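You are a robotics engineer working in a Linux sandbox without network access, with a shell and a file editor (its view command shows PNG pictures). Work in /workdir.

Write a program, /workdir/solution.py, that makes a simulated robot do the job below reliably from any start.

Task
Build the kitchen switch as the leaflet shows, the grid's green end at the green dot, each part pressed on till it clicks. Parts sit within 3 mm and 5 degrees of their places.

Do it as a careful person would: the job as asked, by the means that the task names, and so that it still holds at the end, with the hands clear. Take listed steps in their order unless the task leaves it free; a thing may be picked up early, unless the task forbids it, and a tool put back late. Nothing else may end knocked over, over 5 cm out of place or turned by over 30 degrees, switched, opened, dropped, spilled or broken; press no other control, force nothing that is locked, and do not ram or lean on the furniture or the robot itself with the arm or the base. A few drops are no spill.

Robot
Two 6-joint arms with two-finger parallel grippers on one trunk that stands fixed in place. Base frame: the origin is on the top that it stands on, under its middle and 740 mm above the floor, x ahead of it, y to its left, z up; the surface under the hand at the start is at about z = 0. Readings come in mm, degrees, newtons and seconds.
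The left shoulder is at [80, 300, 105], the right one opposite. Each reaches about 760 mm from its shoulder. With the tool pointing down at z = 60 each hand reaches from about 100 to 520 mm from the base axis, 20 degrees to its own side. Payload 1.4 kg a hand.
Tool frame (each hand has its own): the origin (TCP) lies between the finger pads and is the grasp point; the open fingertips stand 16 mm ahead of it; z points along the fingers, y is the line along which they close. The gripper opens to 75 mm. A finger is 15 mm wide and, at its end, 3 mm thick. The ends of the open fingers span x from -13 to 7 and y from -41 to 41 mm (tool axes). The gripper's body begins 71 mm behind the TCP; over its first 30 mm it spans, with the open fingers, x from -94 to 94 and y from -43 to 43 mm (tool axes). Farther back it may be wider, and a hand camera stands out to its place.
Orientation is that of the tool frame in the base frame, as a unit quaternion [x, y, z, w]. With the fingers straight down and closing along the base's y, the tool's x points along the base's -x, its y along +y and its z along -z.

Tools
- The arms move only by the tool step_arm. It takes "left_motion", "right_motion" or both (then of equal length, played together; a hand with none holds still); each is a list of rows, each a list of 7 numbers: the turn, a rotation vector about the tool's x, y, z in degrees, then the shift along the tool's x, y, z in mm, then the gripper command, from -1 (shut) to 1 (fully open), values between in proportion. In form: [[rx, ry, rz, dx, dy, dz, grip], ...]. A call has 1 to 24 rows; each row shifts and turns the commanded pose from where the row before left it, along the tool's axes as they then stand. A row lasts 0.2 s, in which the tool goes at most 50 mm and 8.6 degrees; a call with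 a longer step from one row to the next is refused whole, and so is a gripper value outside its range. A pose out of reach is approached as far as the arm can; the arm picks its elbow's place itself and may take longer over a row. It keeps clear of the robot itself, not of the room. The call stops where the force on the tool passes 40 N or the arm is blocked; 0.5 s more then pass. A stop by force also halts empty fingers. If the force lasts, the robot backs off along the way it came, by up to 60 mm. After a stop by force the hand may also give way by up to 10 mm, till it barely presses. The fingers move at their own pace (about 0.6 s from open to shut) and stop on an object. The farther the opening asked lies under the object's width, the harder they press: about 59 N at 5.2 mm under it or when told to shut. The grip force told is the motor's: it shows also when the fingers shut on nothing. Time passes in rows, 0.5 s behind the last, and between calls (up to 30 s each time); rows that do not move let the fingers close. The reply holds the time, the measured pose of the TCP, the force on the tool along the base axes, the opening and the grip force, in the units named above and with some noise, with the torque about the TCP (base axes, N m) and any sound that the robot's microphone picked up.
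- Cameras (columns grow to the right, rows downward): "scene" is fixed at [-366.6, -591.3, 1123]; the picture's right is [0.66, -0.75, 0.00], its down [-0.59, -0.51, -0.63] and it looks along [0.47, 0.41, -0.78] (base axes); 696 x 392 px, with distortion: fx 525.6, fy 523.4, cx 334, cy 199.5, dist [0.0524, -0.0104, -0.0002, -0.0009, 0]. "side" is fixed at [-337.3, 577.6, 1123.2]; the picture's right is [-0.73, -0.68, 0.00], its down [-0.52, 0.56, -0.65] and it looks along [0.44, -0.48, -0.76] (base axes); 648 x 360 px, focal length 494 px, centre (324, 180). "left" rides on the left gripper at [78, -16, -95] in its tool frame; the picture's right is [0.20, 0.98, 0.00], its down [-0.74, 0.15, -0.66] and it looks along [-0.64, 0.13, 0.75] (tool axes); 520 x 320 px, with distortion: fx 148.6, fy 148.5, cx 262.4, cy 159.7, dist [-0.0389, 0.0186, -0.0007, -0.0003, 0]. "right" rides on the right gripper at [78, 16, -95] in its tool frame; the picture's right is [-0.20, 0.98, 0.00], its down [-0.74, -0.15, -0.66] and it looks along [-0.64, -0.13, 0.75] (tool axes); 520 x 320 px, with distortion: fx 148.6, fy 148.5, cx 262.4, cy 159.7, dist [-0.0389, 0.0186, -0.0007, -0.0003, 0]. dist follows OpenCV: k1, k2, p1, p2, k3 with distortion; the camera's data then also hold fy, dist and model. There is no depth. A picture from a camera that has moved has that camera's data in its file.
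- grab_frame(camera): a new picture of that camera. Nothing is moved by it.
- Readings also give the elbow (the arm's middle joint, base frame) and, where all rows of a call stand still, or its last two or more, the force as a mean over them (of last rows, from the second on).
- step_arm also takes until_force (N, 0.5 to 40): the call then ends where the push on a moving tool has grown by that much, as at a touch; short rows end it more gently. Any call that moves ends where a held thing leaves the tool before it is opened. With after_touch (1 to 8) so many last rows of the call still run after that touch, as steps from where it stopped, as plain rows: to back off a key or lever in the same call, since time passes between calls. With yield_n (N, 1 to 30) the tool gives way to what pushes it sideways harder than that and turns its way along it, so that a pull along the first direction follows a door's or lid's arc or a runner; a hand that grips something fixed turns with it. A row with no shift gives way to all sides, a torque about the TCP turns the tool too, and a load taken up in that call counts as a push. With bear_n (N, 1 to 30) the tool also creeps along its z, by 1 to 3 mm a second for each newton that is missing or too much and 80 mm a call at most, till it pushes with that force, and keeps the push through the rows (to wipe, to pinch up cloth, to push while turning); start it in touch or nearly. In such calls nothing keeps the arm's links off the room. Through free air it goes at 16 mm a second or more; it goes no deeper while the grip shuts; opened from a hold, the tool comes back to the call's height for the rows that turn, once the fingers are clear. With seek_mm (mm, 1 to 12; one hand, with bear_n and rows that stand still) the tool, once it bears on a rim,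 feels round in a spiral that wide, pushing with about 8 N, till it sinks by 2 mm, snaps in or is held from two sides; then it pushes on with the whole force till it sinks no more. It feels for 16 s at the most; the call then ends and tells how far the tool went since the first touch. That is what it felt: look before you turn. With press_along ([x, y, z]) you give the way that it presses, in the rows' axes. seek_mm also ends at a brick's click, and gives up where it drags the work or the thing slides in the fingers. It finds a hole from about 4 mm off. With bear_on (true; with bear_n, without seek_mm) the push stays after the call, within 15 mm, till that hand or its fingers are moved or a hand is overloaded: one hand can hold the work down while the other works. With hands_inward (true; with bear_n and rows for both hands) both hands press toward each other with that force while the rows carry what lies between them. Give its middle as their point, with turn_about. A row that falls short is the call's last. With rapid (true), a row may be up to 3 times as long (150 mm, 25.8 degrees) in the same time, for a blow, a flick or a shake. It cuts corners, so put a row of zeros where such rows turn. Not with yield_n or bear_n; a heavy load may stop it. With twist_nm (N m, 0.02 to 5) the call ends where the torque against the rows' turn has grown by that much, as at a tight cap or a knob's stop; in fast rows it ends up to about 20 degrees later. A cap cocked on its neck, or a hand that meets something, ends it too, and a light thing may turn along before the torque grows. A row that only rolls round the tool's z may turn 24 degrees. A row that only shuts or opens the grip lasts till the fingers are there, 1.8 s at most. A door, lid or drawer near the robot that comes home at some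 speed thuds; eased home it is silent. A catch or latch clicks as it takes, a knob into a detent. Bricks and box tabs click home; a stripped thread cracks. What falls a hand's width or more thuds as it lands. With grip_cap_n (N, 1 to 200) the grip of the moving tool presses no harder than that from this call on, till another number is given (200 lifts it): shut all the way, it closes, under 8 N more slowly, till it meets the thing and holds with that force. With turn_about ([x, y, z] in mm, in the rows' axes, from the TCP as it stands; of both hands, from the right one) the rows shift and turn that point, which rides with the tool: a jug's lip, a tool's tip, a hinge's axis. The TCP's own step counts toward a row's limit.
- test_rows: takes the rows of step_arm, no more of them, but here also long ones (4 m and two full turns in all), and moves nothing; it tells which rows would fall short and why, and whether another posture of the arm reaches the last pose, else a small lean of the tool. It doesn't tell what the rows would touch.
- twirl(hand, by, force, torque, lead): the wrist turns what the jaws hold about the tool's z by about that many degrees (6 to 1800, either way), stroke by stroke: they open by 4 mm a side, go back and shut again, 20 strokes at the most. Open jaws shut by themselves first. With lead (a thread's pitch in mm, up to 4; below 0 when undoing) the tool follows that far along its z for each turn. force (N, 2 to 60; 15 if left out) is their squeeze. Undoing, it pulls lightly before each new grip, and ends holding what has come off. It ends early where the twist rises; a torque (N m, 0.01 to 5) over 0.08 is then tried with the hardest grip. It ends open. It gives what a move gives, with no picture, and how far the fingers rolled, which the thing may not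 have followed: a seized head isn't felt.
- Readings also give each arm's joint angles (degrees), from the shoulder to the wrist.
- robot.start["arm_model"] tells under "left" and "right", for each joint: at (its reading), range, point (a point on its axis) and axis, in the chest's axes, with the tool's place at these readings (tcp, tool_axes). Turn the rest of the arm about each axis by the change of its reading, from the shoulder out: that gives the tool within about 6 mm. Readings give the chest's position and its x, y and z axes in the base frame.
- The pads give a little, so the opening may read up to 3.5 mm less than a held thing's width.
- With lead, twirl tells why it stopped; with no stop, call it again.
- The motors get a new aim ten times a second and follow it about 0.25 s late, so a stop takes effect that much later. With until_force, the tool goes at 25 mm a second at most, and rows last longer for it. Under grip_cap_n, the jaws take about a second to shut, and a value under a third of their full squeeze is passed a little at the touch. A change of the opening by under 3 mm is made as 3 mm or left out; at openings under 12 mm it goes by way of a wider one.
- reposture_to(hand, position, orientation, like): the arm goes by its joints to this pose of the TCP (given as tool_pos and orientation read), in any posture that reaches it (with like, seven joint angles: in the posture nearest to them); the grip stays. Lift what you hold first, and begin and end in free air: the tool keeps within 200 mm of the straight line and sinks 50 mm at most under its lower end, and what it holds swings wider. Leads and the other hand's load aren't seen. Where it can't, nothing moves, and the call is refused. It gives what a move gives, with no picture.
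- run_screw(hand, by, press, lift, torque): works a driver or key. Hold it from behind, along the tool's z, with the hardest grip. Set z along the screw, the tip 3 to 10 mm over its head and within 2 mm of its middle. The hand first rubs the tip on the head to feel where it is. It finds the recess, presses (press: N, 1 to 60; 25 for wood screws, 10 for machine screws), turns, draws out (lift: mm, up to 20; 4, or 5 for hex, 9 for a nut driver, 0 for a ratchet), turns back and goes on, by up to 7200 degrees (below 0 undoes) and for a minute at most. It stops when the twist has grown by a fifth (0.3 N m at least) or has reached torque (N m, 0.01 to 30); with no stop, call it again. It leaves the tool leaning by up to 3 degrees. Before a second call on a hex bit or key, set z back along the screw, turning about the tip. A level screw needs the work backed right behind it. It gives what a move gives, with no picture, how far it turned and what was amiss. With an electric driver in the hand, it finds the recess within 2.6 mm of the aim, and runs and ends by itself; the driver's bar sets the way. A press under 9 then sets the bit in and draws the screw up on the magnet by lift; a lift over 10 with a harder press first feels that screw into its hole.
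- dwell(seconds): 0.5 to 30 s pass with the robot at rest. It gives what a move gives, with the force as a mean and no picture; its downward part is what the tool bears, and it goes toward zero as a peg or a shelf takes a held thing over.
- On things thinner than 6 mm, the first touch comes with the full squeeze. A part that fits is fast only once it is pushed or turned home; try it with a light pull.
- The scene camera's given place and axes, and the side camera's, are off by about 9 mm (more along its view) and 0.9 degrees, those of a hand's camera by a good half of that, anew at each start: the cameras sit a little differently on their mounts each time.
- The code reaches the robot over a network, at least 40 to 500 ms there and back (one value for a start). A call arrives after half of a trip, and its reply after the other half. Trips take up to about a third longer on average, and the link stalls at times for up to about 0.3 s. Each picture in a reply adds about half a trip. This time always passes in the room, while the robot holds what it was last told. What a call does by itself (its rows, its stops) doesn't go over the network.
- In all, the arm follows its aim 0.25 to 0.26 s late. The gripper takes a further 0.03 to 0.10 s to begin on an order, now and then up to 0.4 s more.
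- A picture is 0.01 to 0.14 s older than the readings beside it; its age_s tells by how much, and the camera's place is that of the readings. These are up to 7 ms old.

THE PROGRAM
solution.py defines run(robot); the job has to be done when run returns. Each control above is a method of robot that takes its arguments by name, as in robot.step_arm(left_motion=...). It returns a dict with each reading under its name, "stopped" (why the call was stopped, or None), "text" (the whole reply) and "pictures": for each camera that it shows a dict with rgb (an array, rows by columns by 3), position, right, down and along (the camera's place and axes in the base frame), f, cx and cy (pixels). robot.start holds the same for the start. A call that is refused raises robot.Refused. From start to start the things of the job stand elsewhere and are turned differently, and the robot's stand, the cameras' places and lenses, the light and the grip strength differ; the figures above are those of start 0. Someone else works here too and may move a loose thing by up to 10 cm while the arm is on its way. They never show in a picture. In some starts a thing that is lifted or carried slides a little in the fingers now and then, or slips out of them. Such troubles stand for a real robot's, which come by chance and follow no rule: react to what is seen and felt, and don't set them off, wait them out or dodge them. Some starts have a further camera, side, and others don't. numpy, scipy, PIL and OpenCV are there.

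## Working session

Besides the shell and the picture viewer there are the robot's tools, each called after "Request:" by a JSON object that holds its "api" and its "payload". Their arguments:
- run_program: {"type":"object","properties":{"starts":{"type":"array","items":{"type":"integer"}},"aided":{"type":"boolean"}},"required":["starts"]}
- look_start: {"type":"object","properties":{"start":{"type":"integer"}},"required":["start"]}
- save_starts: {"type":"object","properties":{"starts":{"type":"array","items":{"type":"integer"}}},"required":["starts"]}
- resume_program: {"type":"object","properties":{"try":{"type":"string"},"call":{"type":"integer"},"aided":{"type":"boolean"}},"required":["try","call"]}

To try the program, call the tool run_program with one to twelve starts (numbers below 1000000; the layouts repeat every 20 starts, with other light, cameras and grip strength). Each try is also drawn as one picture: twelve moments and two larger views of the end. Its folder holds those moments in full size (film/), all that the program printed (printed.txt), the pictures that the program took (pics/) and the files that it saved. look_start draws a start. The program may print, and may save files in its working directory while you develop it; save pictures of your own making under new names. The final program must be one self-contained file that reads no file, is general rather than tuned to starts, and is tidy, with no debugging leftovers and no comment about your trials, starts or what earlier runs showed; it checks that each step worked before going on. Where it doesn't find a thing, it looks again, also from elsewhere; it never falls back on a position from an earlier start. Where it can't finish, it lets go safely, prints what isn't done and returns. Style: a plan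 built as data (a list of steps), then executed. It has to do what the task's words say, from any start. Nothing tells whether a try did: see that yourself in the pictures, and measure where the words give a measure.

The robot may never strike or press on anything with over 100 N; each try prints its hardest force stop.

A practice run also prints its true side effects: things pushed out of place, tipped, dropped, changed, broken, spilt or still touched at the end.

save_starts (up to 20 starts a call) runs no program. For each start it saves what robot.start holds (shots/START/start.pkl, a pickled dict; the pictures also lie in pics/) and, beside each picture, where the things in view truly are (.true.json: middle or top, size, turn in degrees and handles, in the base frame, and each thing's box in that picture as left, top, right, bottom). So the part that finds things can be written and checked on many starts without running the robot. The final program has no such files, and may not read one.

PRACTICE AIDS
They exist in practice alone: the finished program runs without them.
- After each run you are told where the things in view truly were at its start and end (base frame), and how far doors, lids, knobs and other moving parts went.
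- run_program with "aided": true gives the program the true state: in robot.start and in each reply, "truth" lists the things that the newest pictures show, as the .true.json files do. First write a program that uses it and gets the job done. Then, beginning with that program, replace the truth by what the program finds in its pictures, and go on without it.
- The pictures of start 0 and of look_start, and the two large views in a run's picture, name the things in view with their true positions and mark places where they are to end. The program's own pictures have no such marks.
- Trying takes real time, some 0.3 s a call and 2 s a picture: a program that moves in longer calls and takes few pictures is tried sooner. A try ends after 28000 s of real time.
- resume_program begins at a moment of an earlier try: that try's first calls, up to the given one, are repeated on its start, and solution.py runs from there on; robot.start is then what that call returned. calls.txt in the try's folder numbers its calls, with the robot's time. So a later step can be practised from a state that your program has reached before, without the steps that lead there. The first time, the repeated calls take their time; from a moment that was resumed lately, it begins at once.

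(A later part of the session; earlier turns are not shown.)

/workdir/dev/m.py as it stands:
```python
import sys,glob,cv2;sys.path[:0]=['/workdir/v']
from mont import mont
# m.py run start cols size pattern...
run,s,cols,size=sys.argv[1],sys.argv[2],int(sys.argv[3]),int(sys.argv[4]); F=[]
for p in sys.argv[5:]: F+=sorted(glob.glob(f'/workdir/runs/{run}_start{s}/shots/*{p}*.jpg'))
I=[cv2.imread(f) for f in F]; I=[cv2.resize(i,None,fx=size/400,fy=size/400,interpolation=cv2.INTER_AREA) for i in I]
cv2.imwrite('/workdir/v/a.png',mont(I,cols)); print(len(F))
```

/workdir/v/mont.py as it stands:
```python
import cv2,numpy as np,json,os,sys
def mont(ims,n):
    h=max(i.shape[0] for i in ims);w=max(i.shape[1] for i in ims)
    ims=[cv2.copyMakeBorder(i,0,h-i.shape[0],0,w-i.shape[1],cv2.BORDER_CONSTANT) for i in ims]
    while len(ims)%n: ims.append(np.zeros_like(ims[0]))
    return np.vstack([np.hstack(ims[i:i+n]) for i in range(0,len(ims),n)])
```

```bash
cd /workdir; cat src/s13_fit.py
```

```text
from s12_scout import *  # DEV


# ------------------------------------------------------------------------------- handling

HOVER = 28.0
GRIPPED, SLID = spread(1, 0.4, 1, 0.7, 1.5, 0.7), spread(4, 0.8, 4, 2, 12, 2)
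PECKS = [(0, 0), (0, 0)] + [(r * np.cos(a), r * np.sin(a)) for r, a in zip(np.linspace(0.8, 2, 6), np.arange(6) * 2.4)]
PRESSING_FORCES = range(8, 51, 6)
PRYING_GRASPS = side_grasps(48.1, (9, -6.7, 8), (0,))
PRYING_ROLLS = [(roll, -5) for roll in (0, 3, 6, 9, 12, 15, 18, 22, 28, 36)]
PRYING_LIFT = [(36, 12), (18, 20), (0, 28), (0, 45)]


def footprint(shape, low):
    """The corners of a shape's outline, at a height."""
    x, y, _ = shape.size / 2
    return np.array([(a * x, b * y, low) for a in (-1, 1) for b in (-1, 1)])


class Fitter:
    """Takes parts, carries them, sets them in and presses them home."""

    def __init__(self, room, scout):
        self.room, self.scout, self.barred = room, scout, []
        self.taken_from, self.known_grasp, self.presses, self.old_clicks = None, None, 0, 0

    @property
    def clicked(self):
        """Whether the part in work has clicked."""
        return self.room.clicks > self.old_clicks

    def fit(self, part):
        """Brings a part to its seat, by way of as many rests as it takes."""
        for arm in self.room.arms:
            self.room.back_off(arm)
        for _ in range(16):
            holders = [arm for arm in self.room.arms if arm.held is part]
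            if holders:
                self.carry(*holders)
                continue
            self.open_hands()
            self.scout.inspect(part)
            if self.is_home(part):
                self.scout.add_to_block(part)
                self.barred, self.presses, self.old_clicks = [], 0, self.room.clicks
                return
            if part.in_place(self.scout.block, part.pose) and (self.presses < 2 or self.clicked):
                self.press(part)
            elif self.scout.wedged(part):
                self.pry(part)
            else:
                self.take(part)
        raise Trouble(f"the {part.name} didn't get to its place")

    def is_home(self, part):
        """A part is home if it has clicked and is seen on its seat, or if it lies flush and no press moves it."""
        aside, above, angle = part.off_seat(self.scout.block, part.pose)
        note("  HOME?", part.name, "%.2f %.1f %.1f %.1f" % (part.merit, aside, above, angle), self.clicked, self.presses)  # DEV
        if self.clicked:
            return aside < 3 and abs(above) < 3 and angle < 5 or self.presses > 2 and part.in_place(self.scout.block, part.pose)
        if self.presses >= 2 and aside < 1.5 and abs(above) < 1 and angle < 4:
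            print(f"the {part.name} lies flush, but no click was heard")
            return True
        return False

    def open_hands(self):
        for arm in self.room.arms:
            if arm.opening < 25:
                arm.set_opening(40)

    def plan(self, part):
        planner = Planner(self.room, self.scout.block, part, self.barred)
        leg = planner.first_leg()
        note("  plan %.2f" % planner.best[0], *["%s%+d(z%d o%d)" % (planner.holds[c][0].name[0], angle_between((planner.poses[r] @ planner.holds[c][1].pose)[:3, 2], -UP) * np.sign((planner.poses[r] @ planner.holds[c][1].pose)[2, 0] + 1e-4), apply(planner.poses[r], part.shape.corners)[:, 2].min() + .5, planner.holds[c][1].opening) for r, c in planner.best[1]])  # DEV
        return leg

    def hover(self, arm, tool, height):
        goal = arm.joints_for(tool)
        if joint_room(goal) < 1:
            raise NoWay(f"the {arm.name} arm can't reach that far")
        self.room.make_room_for(arm)
        self.room.travel(arm, arm.raised(goal, height))

    def spot(self, part, pose, views):
        """Corrects a lying part's pose by the views of the hand that is about to take it."""
        others = self.scout.blockers(part)
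        fit = Fit(part.shape, part.pose, views, spread(1, 1, 1, 1.2, 1.2, 1.2), NEAR[1:], others, pose, VIEW_SLACK * 4)
        note("   spot %.2f %.2f" % (fit.score, fit.matches[0].share), untwist(inv(pose) @ fit.pose, part.shape.middle))  # DEV
        shot("spot", views[-1:], [(part.shape, fit.pose)])  # DEV
        if fit.score < 0.08 or part.shape.mismatch(pose, fit.pose) > 7:
            raise Trouble(f"the {part.name} isn't seen where it should be")
        part.pose = fit.pose

    def reach(self, arm, part, grasp):
        """Lowers the open fingers round a part."""
        pose = part.pose
        self.hover(arm, pose @ grasp.pose, 45)
        above = arm.look()
        self.spot(part, pose, [above])
        pads = np.array([FINGERTIPS + (0, y, z) for y in (-25, 25) for z in (0, -20)])
        allowed = np.maximum((2.4, 2.4, 1.8), 3.5 * np.abs(grasp.pose[:3, 1]))
        for attempt in range(3):
            arm.descend(arm.line_up(arm.joints_for(part.pose @ grasp.pose), pads, 1.0), 1.0)
            self.spot(part, pose, [above, arm.look()])
            miss = apply(inv(part.pose) @ arm.tool, FINGERTIPS) - apply(grasp.pose, FINGERTIPS)
            note("   miss", miss)  # DEV
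            if (np.abs(miss) < allowed * (1 + attempt / 4)).all():
                return
            arm.lift(40)
            if np.linalg.norm(miss) > 7:
                break
        raise Trouble(f"the fingers didn't get round the {part.name}")

    def grip(self, arm, part, grasp):
        self.barred.append((arm, part.pose @ grasp.pose))
        arm.set_opening(grasp.opening)
        self.reach(arm, part, grasp)
        slip = untwist(inv(arm.tool) @ part.pose @ grasp.pose) * (1, 0, 1, 0, 1, 0)
        arm.set_opening(0)
        note("   opening", arm.opening, grasp.width)  # DEV
        if not -4.5 < arm.opening - grasp.width < 1.5:
            arm.set_opening(grasp.opening)
            arm.lift(45)
            raise Trouble(f"the {part.name} wasn't caught well")
        arm.held, arm.held_width, arm.loose_opening = part, arm.opening, grasp.opening
        arm.grasp = self.known_grasp = twist(slip) @ inv(grasp.pose)
        self.taken_from, self.presses, part.offered = part.pose, 0, False

    def check_lift(self, arm):
        part, view = arm.held, arm.look()
        self.check_grasp(arm, view)
        if part.shape is GRID and self.scout.board_follows(part, self.taken_from, view):
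            self.put_down(arm, self.taken_from)
            raise Trouble("the board came along with the grid")
        self.barred.pop()

    def take(self, part):
        arm, part.pose, grasp, _, _ = self.plan(part)
        self.grip(arm, part, grasp)
        arm.lift(45)
        self.check_lift(arm)

    def pry(self, grid):
        """Takes the grid out from between the ribs by rolling it toward the board's long side, which holds the board down."""
        def way(arm, grasp, stages=PRYING_ROLLS + PRYING_LIFT):
            side = np.sign((inv(grid.pose) @ board.pose)[1, 3])
            return [arm.joints_for(shift(0, 0, height) @ grid.pose @ twist(np.array([0, 0, 0, -side * roll, 0, 0]), (0, 26 * side, -8)) @ grasp)
                    for roll, height in stages]

        def ease(arm, grasp):
            path, clearance = way(arm, grasp.pose), self.room.gauge(arm, grasp.opening, self.room.obstacles([grid, board]))
            return min(*map(joint_room, path), *(3 * clearance(joints) for joints in path), 20) - grasp.cost

        board = self.scout.frame_board
        arm, grasp = max(itertools.product(self.room.arms, PRYING_GRASPS), key=lambda pair: ease(*pair))
        note("  pry", arm.name, ease(arm, grasp))  # DEV
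        if ease(arm, grasp) < -8:
            raise NoWay("there is no room to pry the grid loose")
        self.grip(arm, grid, grasp)
        for stages in [[stage] for stage in PRYING_ROLLS] + [PRYING_LIFT]:
            arm.follow(np.clip(way(arm, inv(arm.grasp), stages), JOINT_LOW + 1, JOINT_HIGH - 1), 7, free=False)
            note("   pry", stages[0], arm.force)  # DEV
        self.check_lift(arm)

    def check_grasp(self, arm, view):
        """Measures how the part sits in the fingers, where it may have slid."""
        part, guess = arm.held, view.tool @ self.known_grasp
        axes = np.kron(np.eye(2), self.known_grasp[:3, :3])
        fit = Fit(part.shape, guess, [view], axes.T @ GRIPPED @ axes, NEAR[2:], slack=RIGID)
        slid = max((Fit(part.shape, shift(0, 0, -drop) @ guess, [view], axes.T @ SLID @ axes, NEAR, centre=guess, slack=RIGID)
                    for drop in (0, 4, 8)), key=lambda fit: fit.score)
        note("   slip? %.2f" % slid.score, untwist(inv(guess) @ slid.pose, part.shape.middle))  # DEV
        note("   grasp %.2f %.2f" % (fit.score, fit.matches[0].share), untwist(inv(guess) @ fit.pose, part.shape.middle), arm.opening)  # DEV
        if slid.score > 1.25 * fit.score + 0.05:
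            fit, self.known_grasp = slid, inv(view.tool) @ slid.pose
            note("   SLID")  # DEV
        shot("grasp", [view], [(part.shape, fit.pose)])  # DEV
        arm.grasp, part.pose = inv(view.tool) @ fit.pose, fit.pose
        if part.shape is KNOB and bore_vote([view], part.pose) < -1:
            arm.grasp = self.known_grasp = arm.grasp @ END_OVER_END
            self.taken_from, part.pose = self.taken_from @ END_OVER_END, part.pose @ END_OVER_END
            raise Trouble("the knob is held upside down")

    def let_go(self, arm):
        part = arm.held
        arm.relax()
        part.pose, arm.held = arm.tool @ arm.grasp, None
        arm.set_opening(arm.loose_opening)
        arm.lift(45)

    def carry(self, arm):
        try:
            leg = self.plan(arm.held)
        except NoWay:
            self.barred += [(arm, self.taken_from @ inv(arm.grasp))] * 2
            self.put_down(arm, self.taken_from)
            raise
        self.barred.append((arm, leg.stop @ inv(arm.grasp)))
        if leg.final:
            self.set_in(arm, inv(self.scout.block.pose) @ leg.stop)
        else:
            self.put_down(arm, leg.stop)
            self.barred.pop()

    def put_down(self, arm, rest):
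        part = arm.held
        self.hover(arm, rest @ inv(arm.grasp), 35)
        self.check_grasp(arm, arm.look())
        goal = arm.line_up(arm.joints_for(rest @ inv(arm.grasp)), apply(arm.grasp, footprint(part.shape, 0)), 2.0)
        arm.lower(arm.raised(goal, -5))
        note("   put down", untwist(inv(rest) @ arm.tool @ arm.grasp, part.shape.middle), (arm.tool @ arm.grasp)[2, 3] - rest[2, 3])  # DEV
        if (arm.tool @ arm.grasp)[2, 3] - rest[2, 3] > 8 and rest is not self.taken_from:
            raise Trouble(f"something is in the way of putting the {part.name} down")
        self.let_go(arm)

    def peck(self, arm, seat, offset):
        """Lowers the held part onto what takes it; returns its seat as seen and how far above that it stops."""
        part, view = arm.held, arm.look()
        self.check_grasp(arm, view)
        seat = self.scout.block_in(view, [(part.shape, part.pose)]) @ seat
        goal = arm.joints_for(shift(*offset, part.entry) @ seat @ inv(arm.grasp))
        if joint_room(goal) < 1:
            raise NoWay(f"the {arm.name} arm can't reach that far")
        foot = footprint(part.shape, part.shape.corners[:, 2].min())
        arm.lower(arm.raised(arm.line_up(goal, apply(arm.grasp, foot), 0.5), -min(part.entry + 4, 12)))
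        note("   peck %.1f %.1f" % offset, untwist(inv(seat) @ arm.tool @ arm.grasp), "lead", arm.aim - arm.joints)  # DEV
        if (inv(seat) @ arm.tool @ arm.grasp)[2, 3] > part.depth:
            self.push(arm, apply(arm.tool @ arm.grasp, foot.mean(0)), (3, 6))
            note("   pushed", untwist(inv(seat) @ arm.tool @ arm.grasp))  # DEV
        return seat, (inv(seat) @ arm.tool @ arm.grasp)[2, 3]

    def set_in(self, arm, place):
        part, arm.held.offered = arm.held, True
        self.hover(arm, self.scout.block.pose @ shift(0, 0, part.entry) @ place @ inv(arm.grasp), HOVER)
        for offset in PECKS:
            seat, above = self.peck(arm, place, offset)
            if above < part.depth or self.clicked:
                break
            arm.lift(HOVER * 0.6)
        else:
            self.barred += self.barred[-1:] * 2
            raise Trouble(f"the {part.name} doesn't go in")
        if above > 3 and not self.clicked:
            line = [arm.joints_for(shift(0, 0, height) @ seat @ inv(arm.grasp)) for height in np.linspace(above, 0, 5)[1:]]
            if min(map(joint_room, line)) > 1:
                arm.follow(line, 5, free=False)
            note("   slid", untwist(inv(seat) @ arm.tool @ arm.grasp), "lead", arm.aim - arm.joints)  # DEV
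            self.push(arm, apply(seat, (0, 0, 5)), (6,))
        self.let_go(arm)
        if not self.clicked:
            self.press(part)

    def push(self, arm, point, forces):
        """Pushes harder and harder till there is a new click."""
        base, clicks = arm.joints, self.room.clicks
        for force in forces:
            if arm.bear(base, point, force)["stopped"] or self.room.clicks > clicks:
                break
            note("    push", force, arm.tool[:3, 3], arm.force)  # DEV
        arm.relax()

    def pressing_hand(self, part):
        """The arm and the tool's pose on the block that suit best to press a part."""
        def ease(arm, tool):
            joints = arm.joints_for(self.scout.block.pose @ tool)
            if joint_room(joints) < 3:
                return -99
            clearance = self.room.gauge(arm, opening, self.room.obstacles([part, self.scout.block]))(joints)
            return min(joint_room(joints), 15) + min(clearance, 10) + 2 * (not arm.parked)

        opening, top = part.tips
        tools = [part.seat @ shift(0, 0, top) @ yaw @ DOWNWARD @ shift(*-FINGERTIPS) for yaw in yaws(0, 360, 180)]
        return max(itertools.product(self.room.arms, tools), key=lambda pair: ease(*pair))

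    def press(self, part):
        """Presses a part that stands in its place home with the fingertips."""
        block, (arm, tool) = self.scout.block, self.pressing_hand(part)
        self.hover(arm, block.pose @ tool, HOVER + part.entry / 2)
        arm.set_opening(part.tips[0])
        view = arm.look()
        seen = self.scout.block_in(view, [(part.shape, part.pose)])
        guesses = [seen @ shift(0, 0, height) @ part.seat for height in np.arange(1, part.entry, 5)]
        fit = max((Fit(part.shape, guess, [view], spread(1, 1, 3, 3, 3, 2), NEAR[1:], [(block.shape, shift(0, 0, -1.5) @ seen)],
                       slack=RIGID) for guess in guesses), key=lambda fit: fit.score)
        note("   stands %.2f %.2f" % (fit.score, fit.matches[0].share), untwist(inv(seen @ part.seat) @ fit.pose))  # DEV
        shot("stands", [view], [(part.shape, fit.pose)])  # DEV
        if fit.score < 0.1 and not self.presses:
            self.presses += 1
            raise Trouble(f"the {part.name} isn't seen in its place")
        self.presses += 1
        goal = arm.line_up(arm.joints_for(shift(0, 0, 2) @ seen @ tool), FINGERTIPS + np.array([(0, -15, 0), (0, 15, 0)]), 0.9)
        arm.lower(arm.raised(goal, -4))
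        note("   touch", untwist(inv(seen @ tool) @ arm.tool, FINGERTIPS), "lead", arm.aim - arm.joints)  # DEV
        self.push(arm, apply(arm.tool, FINGERTIPS), PRESSING_FORCES)
        note("   pressed", untwist(inv(seen @ tool) @ arm.tool, FINGERTIPS))  # DEV
        arm.lift(45)
        part.pose = block.pose @ part.seat

    def clear_hands(self):
        """Puts back what a hand still holds and takes both hands away from the work."""
        for arm in sorted(self.room.arms, key=lambda arm: arm.parked):
            self.room.back_off(arm)
            if arm.held:
                self.put_down(arm, self.taken_from)
            self.room.park(arm)
```

```bash
cd /workdir; cat src/s12_scout.py src/s3_models.py; cat dev/live.py
```

```text
from s11_plan import *  # DEV
def shot(*a, **k): pass  # DEV


# -------------------------------------------------------------------------- keeping track

RIGID = spread(0.05, 0.05, 0.05, 0.02, 0.02, 0.02)


class Scout:
    """Keeps track of the block and the parts, which someone may move at any time."""

    def __init__(self, robot, room, parts):
        self.robot, self.room, self.parts = robot, room, parts
        self.block, self.boards = None, {}

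    @property
    def frame_board(self):
        return self.boards[self.room.arms[0]]

    def map_room(self):
        """Calibrates both arms and finds all things, from scratch."""
        room = self.room
        room.things, room.unseen = [], True
        for arm in room.arms:
            arm.errors = USUAL_ERRORS.copy()
            arm.resync()
            room.park(arm)
            arm.find_base()
        survey = Survey(self.robot, room)
        survey.find_block()
        for arm in room.arms:
            survey.calibrate(arm)
            survey.find_board(arm)
        survey.find_leaflet()
        room.things += self.parts
        room.unseen, self.block, self.boards = False, survey.block, survey.boards
        for arm, board in survey.boards.items():
            self.recognise([part for part in self.parts if part.hand == arm.name], survey.overviews[arm], board.middle, 220)

    def blockers(self, *but):
        """What may hide a part; set a little lower, so that nothing hides what stands on it."""
        return [(shape, shift(0, 0, -1.5) @ pose) for shape, pose in self.room.obstacles(but)]

    def arm_for(self, point):
        arm = self.room.arms[int(point[1] < 0)]
        self.room.make_room_for(arm)
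        return arm

    def recognise(self, parts, views, middle, reach):
        grid = np.stack(np.meshgrid(*[np.linspace(-reach, reach, 15)] * 2), axis=-1).reshape(-1, 2) + middle[:2]
        heights = support_heights(grid, self.room.obstacles(self.parts))
        supports = [level for level in (0, BOARD_TOP, BLOCK_TOP, BLOCK_TOP + 10) if (np.abs(heights - level) < 4).any()]
        evidence = Evidence(views, middle[:2] - reach, middle[:2] + reach, 2)
        recognise(parts, evidence, supports, self.blockers(*parts, *self.boards.values()), self.block)
        for part in parts: note("  recognised", part.name, "%.2f" % getattr(part, "merit", -1), None if part.pose is None else (part.middle, round(angle_between(part.pose[:3, 2], UP))))  # DEV

    def overview(self, middle):
        arm = self.arm_for(middle)
        return self.room.tour(arm, self.room.viewpoints(arm, middle * (1, 1, 0) + 15 * UP, (190, 230), 8, 14, 70))

    def refind(self, thing, views, widely=True):
        """Fits a thing that stands on the table anew; tells whether it was seen."""
        others = [(shape, pose) for shape, pose in self.blockers(thing) if shape is not LEAFLET]
        fit = Fit(thing.shape, thing.pose, views, STANDING, NEAR, others)
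        if widely and fit.score < 0.35:
            evidence = Evidence(views, thing.pose[:2, 3] - 260, thing.pose[:2, 3] + 260, 3)
            attitude = shift(*-thing.pose[:3, 3]) @ thing.pose
            found = evidence.search(thing.shape, [attitude @ yaw for yaw in yaws(-88, 90, 4)], 3)
            rival = max((Fit(thing.shape, pose, views, STANDING, WIDE, others) for _, pose in found), key=lambda fit: fit.score)
            fit = rival if rival.score > 1.3 * fit.score else fit
        note("  refind", thing.name, "%.2f" % fit.score, untwist(inv(thing.pose) @ fit.pose))  # DEV
        if fit.score > 0.15:
            motion = stood(fit.pose) @ inv(thing.pose)
            for each in [part for part in self.parts if part.pose is not None and part.offered and thing is self.block] + [thing]:
                each.pose = motion @ each.pose
        return fit.score > 0.15

    def find_block(self):
        if not self.refind(self.block, self.overview(self.block.middle)):
            raise Trouble("the block is no longer where it was")

    def search(self, part):
        """Looks for a lost part where it was seen last, then all over the table."""
        places = [(x, y, 0) for y in (0, 200, -200, 400, -400) for x in (380, 200)]
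        near = self.boards[self.room.arms[part.hand == "right"]].middle if part.last_seen is None else part.last_seen
        for middle in [near] + sorted(np.array(places), key=lambda place: np.linalg.norm(place - near)):
            views = self.overview(middle)
            if len(views) < 3:
                continue
            for thing in (self.block, *self.boards.values()):
                if np.linalg.norm(thing.middle - middle) < 200:
                    self.refind(thing, views)
            self.check_round(middle, views)
            self.recognise([each for each in self.parts if each.pose is None and not each.fitted], views, middle, 170)
            if part.pose is not None:
                return
        raise Trouble(f"the {part.name} wasn't found")

    def check_round(self, middle, views, but=()):
        """Forgets the places of those parts near a point that the views should show and don't."""
        gone = []
        for part in self.parts:
            if part.pose is None or part in but or np.linalg.norm(part.middle - middle) > 130 + part.shape.radius:
                continue
            others = self.blockers(part)
            showing = [view for view in views if Match(view, part.shape, part.pose, 3, others).share > 0.6]
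            if showing:
                sight = Sight(part, part.pose, best_views(showing, part.shape, part.pose, 4, others), others)
                if sight.merit < 0.6 * LEAST_MERIT:
                    note("  gone", part.name, sight.merit)  # DEV
                    part.lose()
                    gone.append(part)
        return gone

    def inspect(self, part):
        """Finds a part's exact pose from close by, and makes sure of what lies round it."""
        if part.pose is None:
            self.search(part)
        middle, arm = part.middle, self.arm_for(part.middle)
        views = []
        for distances in np.array([(105, 135), (135, 190)]) + 0.7 * part.shape.radius:
            if len(views) < 3:
                views += self.room.tour(arm, self.room.viewpoints(arm, middle, distances, 4 - len(views), 30, margin=14))
        if len(views) < 2:
            part.lose()
            raise Trouble(f"the {part.name} can't be seen from close by")
        if np.linalg.norm(middle - self.block.middle) < 130 and not self.refind(self.block, views, False):
            self.find_block()
        if part.shape is GRID and not part.offered:
            self.refind(self.frame_board, views, False)
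        self.recognise([part], views, middle, part.shape.radius + 30)
        if part.pose is None:
            raise Trouble(f"the {part.name} is no longer where it was")
        if part.shape is KNOB and not part.in_place(self.block, part.pose):
            self.find_bore(part, arm, views)
        shot("inspect", views[:3], [(part.shape, part.pose)])  # DEV
        gone = self.check_round(middle, views, [part])
        if gone:
            self.recognise(gone, views + self.overview(gone[0].last_seen), gone[0].last_seen, 170)

    def find_bore(self, knob, arm, views):
        """Tells the knob's ends apart, if need be by looking along it."""
        def askew(joints):
            return -abs(unit((arm.tool_at(joints) @ MOUNTS[arm.side])[:3, 3] - knob.middle) @ knob.pose[:3, 2])

        if abs(bore_vote(views, knob.pose)) < 0.8:
            postures = self.room.viewpoints(arm, knob.middle, (115, 150), 20, 40, margin=14)
            views = views + self.room.tour(arm, sorted(postures, key=askew)[:2])
        if bore_vote(views, knob.pose) < 0:
            knob.pose = knob.pose @ END_OVER_END
        note("  bore vote", bore_vote(views, knob.pose))  # DEV

    def wedged(self, part):
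        """Whether a part is the grid and sits between the ribs of its board, which clamp it."""
        pose = inv(self.frame_board.pose) @ part.pose
        return part.shape is GRID and (np.abs(pose[:3, 3] - (0, 45, 15)) < (7, 40, 7)).all() and abs(pose[0, 0]) > 0.99

    def board_follows(self, grid, taken_from, view):
        """Whether a view shows the board hanging on the lifted grid rather than standing on the table."""
        board, others = self.frame_board, [(grid.shape, grid.pose), (self.block.shape, self.block.pose)]
        stands = Fit(board.shape, board.pose, [view], STANDING, WIDE, others, slack=RIGID)
        hangs = Fit(board.shape, grid.pose @ inv(taken_from) @ board.pose, [view], spread(3, 3, 3, 4, 4, 2), WIDE, others, slack=RIGID)
        note("   board stands %.2f hangs %.2f" % (stands.score, hangs.score))  # DEV
        return hangs.score > max(1.5 * stands.score, 0.15)

    def block_in(self, view, others=()):
        """The block's pose as one view has it, which takes up what is left of that arm's errors."""
        trust = spread(3, 3, 0.8, 0.3, 0.3, 1.5)
        fit = Fit(self.block.shape, self.block.pose, [view], trust, NEAR, others, slack=RIGID)
        note("   block %.2f" % fit.score, untwist(inv(self.block.pose) @ fit.pose))  # DEV
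        if fit.score < 0.15:
            self.find_block()
            raise Trouble("the block has moved")
        return fit.pose

    def add_to_block(self, part):
        part.fitted, part.offered, part.pose = True, False, None
        solids = self.block.shape.solids + [solid.placed(part.seat) for solid in part.shape.solids]
        self.block.shape = Shape(solids, 2.5)
from s2_solid import *  # DEV


BOARD_TOP, BLOCK_TOP = 9.0, 45.0

BLOCK = Shape(ring("beige", (230, 140), (117.6, 45.6), 32, BLOCK_TOP) + ring("wood", (230, 140), (117.6, 45.6), 0, 32)
              + ring("grey", (117.6, 45.6), (111.6, 39.6), 0, BLOCK_TOP) + [box("grey", 111.6, 39.6, 0, 9)]
              + [drum("green", (15.6, BLOCK_TOP), (15.6, BLOCK_TOP + 0.1), at=(-92, 0))], 3)
MODULE_BOARD = Shape([box("wood", 200, 220, 1, BOARD_TOP)]
                     + [wall.placed(shift(55, 50, 0)) for wall in ring("wood", (32, 40), (10.6, 18.4), BOARD_TOP, 25)], 3)
FRAME_BOARD = Shape([box("wood", 200, 220, 1, BOARD_TOP)]
                    + [box("wood", 8, 60, BOARD_TOP, 17, (k * 55.4, 45)) for k in (-1, 1)], 3)
LEAFLET = Shape([Solid("white", [(x, y + thick, z) for x in (-210, 210) for y, z in ((0, 0), (143, 264)) for thick in (0, 3)])], 6)


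def module(paint, top):
    """A module, its origin under its flange."""
    return Shape([loft("dark", (16.8, 23.8, -23.85), (21.1, 28.1, -18.9), (21.1, 28.1, 0)), box(paint, 22.8, 37.5, 0, 2.3)] + top, 1.5, 2)


HEAD, HEAD_TOP, PITCH = (22.8, 29.7), 13.3, 24.5
WINDOWS = (3 * PITCH + 21.6, 28.5)
DIMMER = module("white", [box("white", *HEAD, 2.3, HEAD_TOP), drum("metal", (5.8, HEAD_TOP), (5.8, 21.2), (2.6, 24), sides=18)])
BLACK_SWITCH, RED_SWITCH = (module(paint, [box(paint, *HEAD, 2.3, HEAD_TOP), box(paint, 15.8, 23.8, HEAD_TOP, 15.8)])
                            for paint in ("dark", "red"))
FUSE_MODULE = module("blue", ring("blue", HEAD, (10.2, 18.4), 2.3, HEAD_TOP))
CARRIER = Shape([box("yellow", 14.4, 23.7, 0, 8.2), loft("yellow", (5.8, 14.3, -14.8), (9.7, 18.2, -11.8), (9.7, 18.2, 0))], 1.2, 2)
KNOB = Shape([drum("white", (21.1, 0), (21.1, 15.6), sides=24)], 1.5, 24)
GRID = Shape(ring("grey", (127, 48.1), WINDOWS, 0, 8) + ring("grey", (111, 39), WINDOWS, -5, 0)
             + [box("grey", PITCH - 21.6, WINDOWS[1], -3.5, 8, (k * PITCH, 0)) for k in (-1, 0, 1)]
             + [box("green", 12.8, 40, 8, 8.1, (-57, 0))], 2.5)
COVER = Shape(ring("white", (146.2, 58.4), (97.5, 30.7), 11.6, 13.6) + ring("white", (146.2, 58.4), (140, 52), 0, 11.6), 2.5, 2)

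# The hand, in the tool's frame. A finger's levels: z, far x, inner y and outer y beyond half the opening.
FINGER = np.array([(15.5, -1, -0.85, 3.1), (6.8, -11.4, -0.25, 4.1), (-11.2, -29.6, 0.95, 7.5),
                   (-53.3, -68, 3.8, 25.4), (-75, -94, 5.3, 25.4)])
FINGER_FRONT = 5.8
FINGER_BACK = np.array([(16, -5), (6.8, -12), (-11.2, -30), (-41, -58), (-53, -94)])
MOUNTS = {1: shift(78, -16, -94.5) @ turn(-34.35, -28, 74.7), -1: shift(78, 16, -94.5) @ turn(-29.5, -36.3, 96.85)}
FULL_OPENING = 75.0


def finger_back(z):
    """The far x up to which a finger may touch things."""
    return np.interp(-z, -FINGER_BACK[:, 0], FINGER_BACK[:, 1])


def finger_solids(opening, levels, grown=0.0):
    return [Solid("dark", [(x, k * (opening / 2 + y), z + grown) for z, back, inner, outer in pair
                           for x in (back - grown, FINGER_FRONT + grown) for y in (inner - grown, outer + grown)])
            for k in (-1, 1) for pair in zip(levels, levels[1:])]


@lru_cache(maxsize=8)
def finger_outline(opening):
    """The fingers with only those edges that their own camera sees well."""
    shape = Shape(finger_solids(opening, FINGER[:-1]), 2)
    place, along = shape.lines[:2]
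    keep = ((place[:, 0] > -5) | (place[:, 2] > -36)) & ((np.abs(along[:, 2]) > 0.3) | (place[:, 2] > 12))
    shape.lines = [column[keep] for column in shape.lines]
    return shape


@lru_cache(maxsize=64)
def hand_blind(opening, grown):
    """What of the hand blocks its camera's sight."""
    return Shape(finger_solids(opening, FINGER, grown) + [box("dark", 104, 150, -200, -68, (-42, 0))], 9)


@lru_cache(maxsize=256)
def hand_balls(side, opening):
    """Balls (x, y, z, radius) that cover the hand, with more to spare far from its tip."""
    balls = []
    for z in (16, 13, 10, 6.5, 3, -1, -5, -10, -16, -23, -31, -41, -53, -65, -75):
        inner, outer = (np.interp(-z, -FINGER[:, 0], FINGER[:, i]) for i in (2, 3))
        count = 2 + int((FINGER_FRONT - finger_back(z)) / (6 - min(z, 0) / 5))
        balls += [(x, k * (opening / 2 + y), z, 0) for x in np.linspace(finger_back(z), FINGER_FRONT + 0.5, count)
                  for y in (max(inner, 0), outer) for k in (-1, 1)]
    balls += [(x, y, z, 4) for x in (-90, -74, -58) for y in np.linspace(-40, 40, 7) for z in (-57, -70)]
    balls += [(x, y, -86, 16) for x in np.linspace(-78, -2, 5) for y in np.linspace(-32, 32, 4)]
    balls += [(-44, 0, z, 36) for z in (-115, -140, -165)]
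    camera = MOUNTS[side][:3, 3]
    balls += [(*camera, 19)] + [(*camera + (np.array([-15, 0, -125]) - camera) * t, 9) for t in (0.3, 0.45, 0.6, 0.8)]
    balls = np.array(balls)
    balls[:, 3] += 0.025 * np.linalg.norm(balls[:, :3] - (0, 0, 10), axis=1)
    return balls
"""DEV harness: logs, overlays, checkpoints."""
import os; os.environ['OMP_NUM_THREADS']=os.environ['OPENBLAS_NUM_THREADS']='1'
import sys,pickle,time,traceback;sys.path[:0]=['/workdir/src','/workdir/dev']
import s14_job,s13_fit,s12_scout,s6_arm
from s14_job import *
from dbg import draw
cv2.setNumThreads(1)
class Link:
    def __init__(s,robot): s.robot=robot; s.start=robot.start; s.Refused=robot.Refused; s.n=0; s.truth={}
    def __getstate__(s): return dict(n=s.n,truth=s.truth)
    def __setstate__(s,d): s.__dict__.update(d)
    def __getattr__(s,name):
        if name.startswith('__'): raise AttributeError(name)
        def call(**k):
            s.n+=1; r=getattr(s.robot,name)(**k)
            for t in r.get('truth',[]):
                o=s.truth.get(t['name'])
                if o and t['name']!=NAMES.get(NOW[0]) and 'centre' in t and 'centre' in o and np.linalg.norm(np.subtract(o['centre'],t['centre']))>4: note('MOVED',t['name'],o['centre'],t['centre'],o.get('yaw'),t.get('yaw'))
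                s.truth[t['name']]=t
            return r
        return call
LINK=[None]; NOW=[None]
NAMES={'grid':'switch grid','dimmer':'dimmer module','black switch':'black switch module','red switch':'red switch module','fuse module':'fuse module','cover':'switch cover plate','fuse carrier':'fuse carrier','knob':'dimmer knob'}
def shot(tag,views,items):
    os.makedirs('shots',exist_ok=True); n=LINK[0].n
    for i,v in enumerate(views):
        try: cv2.imwrite(f'shots/{n:04d}_{tag}{i}.jpg',draw(v,items,size=400,pad=30,text=f'{n} {tag}',gamma=.75,cropn=1))
        except Exception as e: pass
    if tag in SAVE: pickle.dump(([dict(jpg=cv2.imencode('.jpg',v.image,[1,96])[1],focal=v.focal,centre=v.centre,pose=v.pose,tool=v.tool,seat=v.seat,opening=v.opening,wood=v.wood) for v in views],[p for _,p in items]),open(f'shots/{n:04d}_{tag}.pkl','wb'))
SAVE=("grasp","stands","inspect")
for m in (s12_scout,s13_fit): m.shot=shot
_note=s6_arm.note
def note(*a): _note('%4d'%LINK[0].n,*a)
for m in list(sys.modules.values()):
    if getattr(m,'note',None) is _note: m.note=note
def go(robot,resume=None,upto=99):
    first=0
    if resume:
        job,link,first=pickle.load(open(resume,'rb')); link.robot=robot; link.start=robot.start; link.Refused=robot.Refused
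        fresh={p.name:p for p in make_parts()}
        for n,p in job.parts.items(): p.__dict__.update({k:v for k,v in fresh[n].__dict__.items() if k not in('pose','fitted','last_seen','offered')})
    else: link=Link(robot); job=Job(link)
    LINK[0]=link
    try:
        for i,step in list(enumerate(PLAN))[first:upto]:
            if i: pickle.dump((job,link,i),open(f'state_{i}_{link.n}.pkl','wb'))
            NOW[0]=step.subject
            if not job.attempt(step): print('FAILED',step); break
            if i==0:
                note('WORLD',job.scout.block.middle-link.truth['switch mounting block']['centre'],*[(a.errors[STAND],a.errors[OFFSETS]) for a in job.room.arms])
        job.attempt(LAST_STEP)
    except Exception: traceback.print_exc(limit=-3,file=sys.stdout)
    pickle.dump(s6_arm.LAND,open('land.pkl','wb')); print('cpu %.0f calls %d'%(time.process_time(),link.n))
```

```bash
cd /workdir; cat src/s4_view.py src/s2_solid.py
```

```text
from s3_models import *  # DEV


# ------------------------------------------------------------------------------- pictures

ZOOM = 2
EDGE_BIAS = 0.4
VIEW_SLACK = spread(0.5, 0.5, 0.5, 0.2, 0.2, 0.2)
WIDE, NEAR, FINE = (24, 16, 12, 8, 6, 4, 3), (10, 8, 6, 4, 3, 3), (4, 3, 3)


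@lru_cache(maxsize=8)
def lens_maps(fx, fy, cx, cy, dist, width, height):
    lens = np.array([[fx, 0, cx - 0.5], [0, fy, cy - 0.5], [0, 0, 1]])
    ideal = np.array([[fx * ZOOM, 0, cx * ZOOM - 0.5], [0, fx * ZOOM, cy * ZOOM - 0.5], [0, 0, 1]])
    return cv2.initUndistortRectifyMap(lens, np.array(dist), None, ideal, (width * ZOOM, height * ZOOM), cv2.CV_32FC1)


class View:
    """An enlarged picture without distortion, its camera's pose and what blocks its sight."""

    def __init__(self, picture, pose, blinds=()):
        height, width = picture["rgb"].shape[:2]
        maps = lens_maps(picture["f"], picture.get("fy", picture["f"]), picture["cx"], picture["cy"],
                         tuple(picture.get("dist", [0.0] * 5)), width, height)
        self.image = cv2.remap(picture["rgb"], *maps, cv2.INTER_CUBIC, borderMode=cv2.BORDER_REPLICATE)
        self.focal = picture["f"] * ZOOM
        self.centre = np.array([picture["cx"], picture["cy"]]) * ZOOM - 0.5
        self.pose, self.blinds = pose, list(blinds)
        self.wood = np.median(picture["rgb"][::8, ::8], axis=(0, 1)) * (1.03, 0.95, 0.85)

    def pixels(self, points):
        """Where points, given in the camera's frame, lie in the picture."""
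        return points[..., :2] / np.maximum(points[..., 2:], 1) * self.focal + self.centre

    def colours(self, pixels):
        pixels = pixels.astype(np.float32)
        return cv2.remap(self.image, pixels, None, cv2.INTER_LINEAR, borderMode=cv2.BORDER_REPLICATE).astype(np.float32)

    @cached_property
    def soft(self):
        """The picture at half its size; a fourth channel tells where the sight is clear."""
        small = cv2.pyrDown(self.image)
        height, width = small.shape[:2]
        pixels = np.stack(np.meshgrid(np.arange(6, 2 * width, 16), np.arange(6, 2 * height, 16)), axis=-1)
        rays = np.dstack([(pixels - self.centre) / self.focal, np.ones(pixels.shape[:2])]) * 400
        clear = self.shows(rays.reshape(-1, 3), rim=0).reshape(pixels.shape[:2])
        return np.dstack([small, cv2.resize(cv2.erode(np.uint8(clear) * 255, np.ones((2, 2))), (width, height))])

    def shows(self, points, others=(), rim=6):
        """Which points, given in the camera's frame, are in the picture and not hidden."""
        pixels = self.pixels(points)
        seen = (points[:, 2] > 15) & ((pixels > rim) & (pixels < np.array(self.image.shape[1::-1]) - rim)).all(1)
        for shape, pose in self.blinds + [(shape, inv(self.pose) @ pose) for shape, pose in others]:
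            back = inv(pose)
            rays, middle = points[seen], apply(pose, shape.middle)
            foot = np.clip(rays @ middle / (rays ** 2).sum(1), 0, 1)
            near = np.flatnonzero(seen)[np.linalg.norm(rays * foot[:, None] - middle, axis=1) < shape.radius]
            seen[near] = ~shape.hides(apply(back, points[near]), back[:3, 3])
        return seen

    def edges(self, pixels, normals, reach):
        """Offsets and strengths of the picture's edges along each normal."""
        offsets = np.arange(-reach - 2.0, reach + 3)
        across = pixels[:, None] + normals[:, None] * offsets[:, None]
        along = normals[:, None, ::-1] * (1, -1)
        profile = sum(self.colours(across + along * k) for k in (-3, -1, 1, 3)) / 4
        slope = np.linalg.norm(profile[:, 2:] - profile[:, :-2], axis=2) / np.sqrt(profile[:, 1:-1].mean(2) + 15)
        a, b, c = slope[:, :-2], slope[:, 1:-1], slope[:, 2:]
        peak = (b > a) & (b >= c)
        return offsets[2:-2] + peak * 0.5 * (a - c) / np.minimum(a - 2 * b + c, -1e-6), peak * b ** 2 / (b ** 2 + 1)


class Match:
    """The edges that one view shows near the outline of a shape at a pose."""

    def __init__(self, view, shape, pose, reach, others=()):
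        self.shape, self.pose = shape, pose
        local = inv(view.pose) @ pose
        place, along, weight = shape.outline(inv(local)[:3, 3])
        self.blur = (inv(local)[:3, 3] - shape.middle) * EDGE_BIAS / shape.radius
        points = apply(local, place)
        seen = view.shows(points, others)
        self.share = weight[seen].sum() / max(weight.sum(), 1e-9)
        self.place, points = place[seen], points[seen]
        pixels = view.pixels(points)
        tangent = (view.pixels(points + along[seen] @ local[:3, :3].T * 0.1) - pixels) * 10
        length = np.linalg.norm(tangent, axis=1) + 1e-9
        normals = tangent[:, ::-1] * (-1, 1) / length[:, None]
        self.weight = weight[seen] * length / ZOOM
        self.offsets, self.strengths = view.edges(pixels, normals, reach) if seen.any() else np.zeros((2, 0, 1))
        depth = points[:, 2:]
        slope = np.column_stack([normals, -(normals * points[:, :2]).sum(1) / depth[:, 0]]) * view.focal / depth
        slope = slope @ local[:3, :3]
        self.slopes = np.hstack([slope, np.radians(np.cross(self.place - shape.middle, slope))])

    def pull(self, pose, sigma, slack):
        """Information and gradient toward the best pose, where the view may be off by its slack.

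        Blurred edges make a small thing look larger or smaller, so its distance has further slack.
        """
        depth = slack[:, :3] @ self.blur
        slack = slack - np.outer(depth, depth) / (1 + depth[:3] @ self.blur)
        asked = own = untwist(inv(self.pose) @ pose, self.shape.middle)
        for _ in range(2):
            fits = self.strengths * np.exp(-0.5 * ((self.offsets - (self.slopes @ own)[:, None]) / sigma) ** 2)
            total = fits.sum(1)
            self.misses = (fits * self.offsets).sum(1) / (total + 1e-9)
            self.trust = self.weight * total / (total + 0.15) / (4 * sigma ** 2)
            self.information = self.slopes.T @ (self.slopes * self.trust[:, None])
            doubt = np.linalg.inv(self.information + slack)
            own = doubt @ (self.slopes.T @ (self.trust * self.misses) + slack @ asked)
        self.found = fits.max(1)
        return slack - slack @ doubt @ slack, slack @ (own - asked)


def sigmas(reach):
    return reach * np.array([0.5, 0.35, 0.25])


class Fit:
    """The pose near a first guess at which a shape's edges agree best with some views."""

    def __init__(self, shape, guess, views, trust, reaches=NEAR, others=(), centre=None, slack=VIEW_SLACK):
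        pose, centre = guess, guess if centre is None else centre
        for reach in reaches:
            self.matches = [Match(view, shape, pose, reach, others) for view in views]
            for sigma in sigmas(reach):
                pulls = [match.pull(pose, sigma, slack) for match in self.matches]
                self.information = sum(information for information, _ in pulls)
                gradient = sum(gradient for _, gradient in pulls) - trust @ untwist(inv(centre) @ pose, shape.middle)
                pose = pose @ twist(np.linalg.solve(self.information + trust, gradient), shape.middle)
        self.pose = pose

    @cached_property
    def score(self):
        """The share of the edges that were found, across that direction in which it is least."""
        normals, weight, found = (np.concatenate([getattr(match, key) for match in self.matches])
                                  for key in ("slopes", "weight", "found"))
        normals = normals[:, :3] / np.linalg.norm(normals[:, :3], axis=1, keepdims=True)
        moments = normals[:, :, None] * normals[:, None] + 0.03 * np.eye(3)
        return eigh(np.tensordot(weight * found, moments, 1), np.tensordot(weight, moments, 1) + 5 * np.eye(3))[0][0]
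from s1_geo import *  # DEV


# --------------------------------------------------------------------------- solid models

class Solid:
    """A convex piece of one colour."""

    def __init__(self, paint, points):
        points = np.asarray(points, float)
        hull = ConvexHull(points)
        _, first = np.unique(hull.equations.round(4) + 0.0, axis=0, return_index=True)
        self.paint, self.planes, self.corners = paint, hull.equations[first], points[hull.vertices]

    def placed(self, pose):
        return Solid(self.paint, apply(pose, self.corners))

    def edges(self):
        """Both ends of each edge and the normals of the faces that meet in it."""
        on = np.abs(self.corners @ self.planes[:, :3].T + self.planes[:, 3]) < 1e-3
        for i, j in zip(*np.nonzero(np.triu(on.astype(int) @ on.T >= 2, 1))):
            first, second = self.planes[on[i] & on[j]][:2, :3]
            yield self.corners[i], self.corners[j], first, second


def loft(paint, *levels, at=(0, 0)):
    """A piece with a rectangle (length, width, height) at each level."""
    return Solid(paint, [(at[0] + a * x / 2, at[1] + b * y / 2, z)
                         for x, y, z in levels for a in (-1, 1) for b in (-1, 1)])


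def box(paint, x, y, low, high, at=(0, 0)):
    return loft(paint, (x, y, low), (x, y, high), at=at)


def drum(paint, *levels, at=(0, 0), sides=20):
    """A round piece with a (diameter, height) at each level."""
    angles = np.arange(sides) * 2 * np.pi / sides
    return Solid(paint, [(at[0] + d / 2 * np.cos(a), at[1] + d / 2 * np.sin(a), z)
                         for d, z in levels for a in angles])


def ring(paint, outer, inner, low, high):
    """Four walls round a rectangular opening."""
    (x, y), (u, v) = outer, inner
    return ([box(paint, x, (y - v) / 2, low, high, (0, k * (y + v) / 4)) for k in (-1, 1)]
            + [box(paint, (x - u) / 2, v, low, high, (k * (x + u) / 4, 0)) for k in (-1, 1)])


class Shape:
    """A thing made of convex pieces, alike in `folds` turns about z; its edges are sampled every `step` mm."""

    def __init__(self, solids, step, folds=1):
        self.solids, self.step = solids, step
        self.symmetries = [turn(0, 0, 360 * i / folds) for i in range(folds)]
        self.paints = np.array([solid.paint for solid in solids])
        self.planes = np.vstack([solid.planes for solid in solids]).astype(np.float32)
        self.first = np.cumsum([0] + [len(solid.planes) for solid in solids[:-1]])
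        self.corners = np.vstack([solid.corners for solid in solids])
        self.size = np.ptp(self.corners, axis=0)
        self.middle = self.corners.min(0) + self.size / 2
        self.radius = np.linalg.norm(self.corners - self.middle, axis=1).max()

    @cached_property
    def hull(self):
        return Shape([Solid("", self.corners)], self.step)

    def heights(self, points):
        return np.asarray(points, np.float32) @ self.planes[:, :3].T + self.planes[:, 3]

    def gaps(self, points):
        """The distance of each point from each piece (never too large; below zero inside)."""
        return np.maximum.reduceat(self.heights(points), self.first, axis=-1)

    def crossings(self, start, end):
        """How far along each line it enters each piece; infinite where it doesn't."""
        a, b = self.heights(start) + 0.04, self.heights(end) + 0.04
        t = a / np.where(np.abs(a - b) < 1e-6, 1e-6, a - b)
        enter = np.maximum.reduceat(np.where(a > 0, np.where(b > 0, 2, t), 0), self.first, axis=-1)
        leave = np.minimum.reduceat(np.where(b > 0, t, 1), self.first, axis=-1)
        return np.where(enter < leave, enter, np.inf)

    def hides(self, points, eye):
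        return np.isfinite(self.crossings(points, eye)).any(-1)

    @cached_property
    def lines(self):
        """Points on the edges: place, direction, both normals, roundness and weight."""
        rows = []
        for solid in self.solids:
            for a, b, first, second in solid.edges():
                length = np.linalg.norm(b - a)
                count = max(1, round(length / self.step))
                rows += [[*(a + (b - a) * t), *(b - a) / length, *first, *second, length / count]
                         for t in (np.arange(count) + 0.5) / count if length > 0.5]
        *vectors, length = np.split(np.array(rows), [3, 6, 9, 12], axis=1)
        place, along, first, second = vectors
        angles = np.radians(np.arange(7, 360, 15))[:, None, None]
        gaps = self.gaps(place + 0.3 * (first * np.cos(angles) + np.cross(along, first) * np.sin(angles)))
        around = np.where(gaps.min(-1) < 1e-4, self.paints[gaps.argmin(-1)], "").T
        filled = (around != "").mean(1)
        two_tone = np.array([len(set(paints) - {""}) > 1 for paints in around])
        rounded = (first * second).sum(1) > 0.93
        _, once = np.unique((place * 2 + 0.137).round(), axis=0, return_index=True)
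        keep = (filled < 1) & (two_tone | rounded | (filled != 0.5)) & np.isin(np.arange(len(place)), once)
        weight = length[:, 0] * np.where(two_tone | (filled <= 0.5), 1, 0.4)
        return [column[keep] for column in (place, along, first, second, rounded, weight)]

    def outline(self, eye):
        """Place, direction and weight of the edge points that can be seen from the eye."""
        place, along, first, second, rounded, weight = self.lines
        sight = eye - place
        seen = ~rounded | ((sight * first).sum(1) * (sight * second).sum(1) < 0)
        seen[seen] = ~self.hides(place[seen], eye)
        return place[seen], along[seen], weight[seen]

    def patches(self, eye):
        """Spots of the surface that the eye sees, and their paints."""
        across = np.linalg.svd([eye - self.middle])[2][1:]
        steps = np.arange(-self.radius, self.radius, 1.5 * self.step)
        rays = 2 * (self.middle + np.stack(np.meshgrid(steps, steps), axis=-1).reshape(-1, 2) @ across - eye)
        reach = self.crossings(eye, eye + rays)
        hit = np.isfinite(reach.min(1))
        return eye + rays[hit] * reach.min(1)[hit, None], self.paints[reach[hit].argmin(1)]

    def mismatch(self, a, b):
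        """How far the corners lie apart between two poses, symmetry aside."""
        corners = apply(inv(a) @ b, self.corners)
        return min(np.linalg.norm(apply(pose, self.corners) - corners, axis=1).max() for pose in self.symmetries)
```

```bash
cd /workdir; cat dev/st.py dev/sum dev/n; ls runs/028_start5/ | head -30; grep -c . runs/028_start5/notes.txt; for r in runs/016_start* runs/028_start*; do echo -n "$r: "; awk '/STEP/{s=$4 $5} /peck/{n++} /slid |stands|TROUBLE|HOME/{if(n){printf "%s:%d%s ", substr(s,1,6), n, ($0~/TROUBLE/?"F":""); n=0}} END{print ""}' $r/notes.txt; done
```

```text
import sys,glob,pickle;sys.path[:0]=['/workdir/src','/workdir/dev']
import live
from live import *
import s6_arm
np.set_printoptions(precision=2,suppress=True,linewidth=170)
def state(run,s,i):
    f=glob.glob(f'/workdir/runs/{run}_start{s}/state_{i}_*.pkl')[0]
    job,link,_=pickle.load(open(f,'rb')); live.LINK[0]=link; return job,link
def saved(run,s,n,tag,arm):
    V,P=pickle.load(open(f'/workdir/runs/{run}_start{s}/shots/{n:04d}_{tag}.pkl','rb')); out=[]
    for d in V:
        v=HandView.__new__(HandView); v.image=cv2.imdecode(d['jpg'],1); v.__dict__.update({k:d[k] for k in('focal','centre','pose','tool','seat','opening','wood')})
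        v.blinds=[(hand_blind(round(v.opening),1.5),inv(v.seat))]; v.arm=arm; out.append(v)
    return out,P
def show(items,cols=3,size=400):
    sys.path[:0]=['/workdir/v']
    from mont import mont
    cv2.imwrite('/workdir/v/a.png',mont([draw(v,it,size=size,pad=30,text=t,gamma=.75,cropn=1) for v,it,t in items],cols))
import json
def picview(f,arm,opening=40):
    d=json.load(open(f[:-4]+'.json')); d['rgb']=cv2.imread(f)[...,::-1].copy()
    tool=fixed_view(d).pose@inv(MOUNTS[arm.side]@shift(0,0,0)); 
    nominal=np.eye(4); nominal[:3,:3]=MOUNTS[arm.side][:3,:3]; nominal[:3,3]=MOUNTS[arm.side][:3,3]
    a=copy.copy(arm); a.posture=Posture(arm.side,inverse(arm.side,tool),np.zeros(6)); a.opening=opening
    return HandView(d,a)
#!/bin/bash
# sum run : short summary of each start
for d in /workdir/runs/$1_start*; do echo "== ${d##*/}: $(tail -3 $d/printed.txt | tr '\n' '|' | tail -c 200)"; grep -E "TROUBLE|SLID|MOVED|>> " $d/notes.txt | grep -Ev "heard: snap" | cut -c1-${2:-110} | sed -E 's/ +/ /g' | head -${3:-14}; grep "STEP" $d/notes.txt | awk '{k=$3 $4 $5; if(k!=p) printf "%s ",$1; p=k} END{print ""}'; done
#!/bin/bash
# n run start [from] [to] [exclude-regex]
cut -c1-170 /workdir/runs/$1_start$2/notes.txt | grep -Ev ">> taken|stops so far|${5:-zzzz}" | awk -v a=${3:-0} -v b=${4:-99999} '$1>=a && $1<=b' | sed -E 's/ +/ /g; s/\[ /[/g; s/ \]/]/g; s/array//g'
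calls.txt
film
film.png
land.pkl
notes.txt
pics
printed.txt
shots
solution.py
state_1_130.pkl
state_2_218.pkl
state_3_277.pkl
state_4_361.pkl
state_5_452.pkl
state_6_504.pkl
state_7_595.pkl
327
runs/016_start0: grid:1 dimmer:1 blacks:1 redswi:1 fusemo:1 
runs/016_start1: grid:1 dimmer:1 blacks:1 redswi:1 fusemo:1 cover:1 fuseca:1 knob:1 
runs/016_start12: grid:1 dimmer:1 blacks:2 redswi:1 fusemo:1 cover:1 fuseca:1 knob:1 
runs/016_start13: 
runs/016_start2: grid:1 dimmer:1 blacks:1 redswi:1 fusemo:1 cover:1 fuseca:2 knob:1 
runs/016_start3: grid:1 dimmer:1 blacks:2 redswi:1 fusemo:1 cover:1 fuseca:2 knob:1 
runs/016_start6: grid:1 
runs/028_start0: grid:1 dimmer:1 blacks:1 redswi:1 fusemo:1 cover:5 fuseca:6F fuseca:8F fuseca:8F fuseca:8F fuseca:8F fuseca:1 knob:1 
runs/028_start13: grid:1 dimmer:1 blacks:1 redswi:1 fusemo:2 cover:1 fuseca:1 knob:1 
runs/028_start18: grid:1 dimmer:1 blacks:1 redswi:1 fusemo:1 cover:1 fuseca:2 knob:1 
runs/028_start4: grid:1 dimmer:1 blacks:1 redswi:1 fusemo:1 cover:1 fuseca:1 knob:1 
runs/028_start5: grid:1 dimmer:1 blacks:1 redswi:1 fusemo:1 cover:1 
runs/028_start6: grid:1 dimmer:1 blacks:1 redswi:1 fusemo:1 cover:2F cover:1 fuseca:1 knob:1 
runs/028_start9: grid:1 dimmer:1 blacks:1 redswi:1 fusemo:1 cover:8F cover:1 fuseca:8F fuseca:8F fuseca:1 knob:1 
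```

```bash
cd /workdir; ls runs/028_start5/shots | tail -8; python3 dev/m.py 028 5 3 380 $(ls runs/028_start5/shots | grep inspect | grep jpg | tail -3 | sed 's/.jpg//')
```

```text
0681_inspect.pkl
0681_inspect0.jpg
0681_inspect1.jpg
0681_inspect2.jpg
0691_inspect.pkl
0691_inspect0.jpg
0691_inspect1.jpg
0691_inspect2.jpg
3
```

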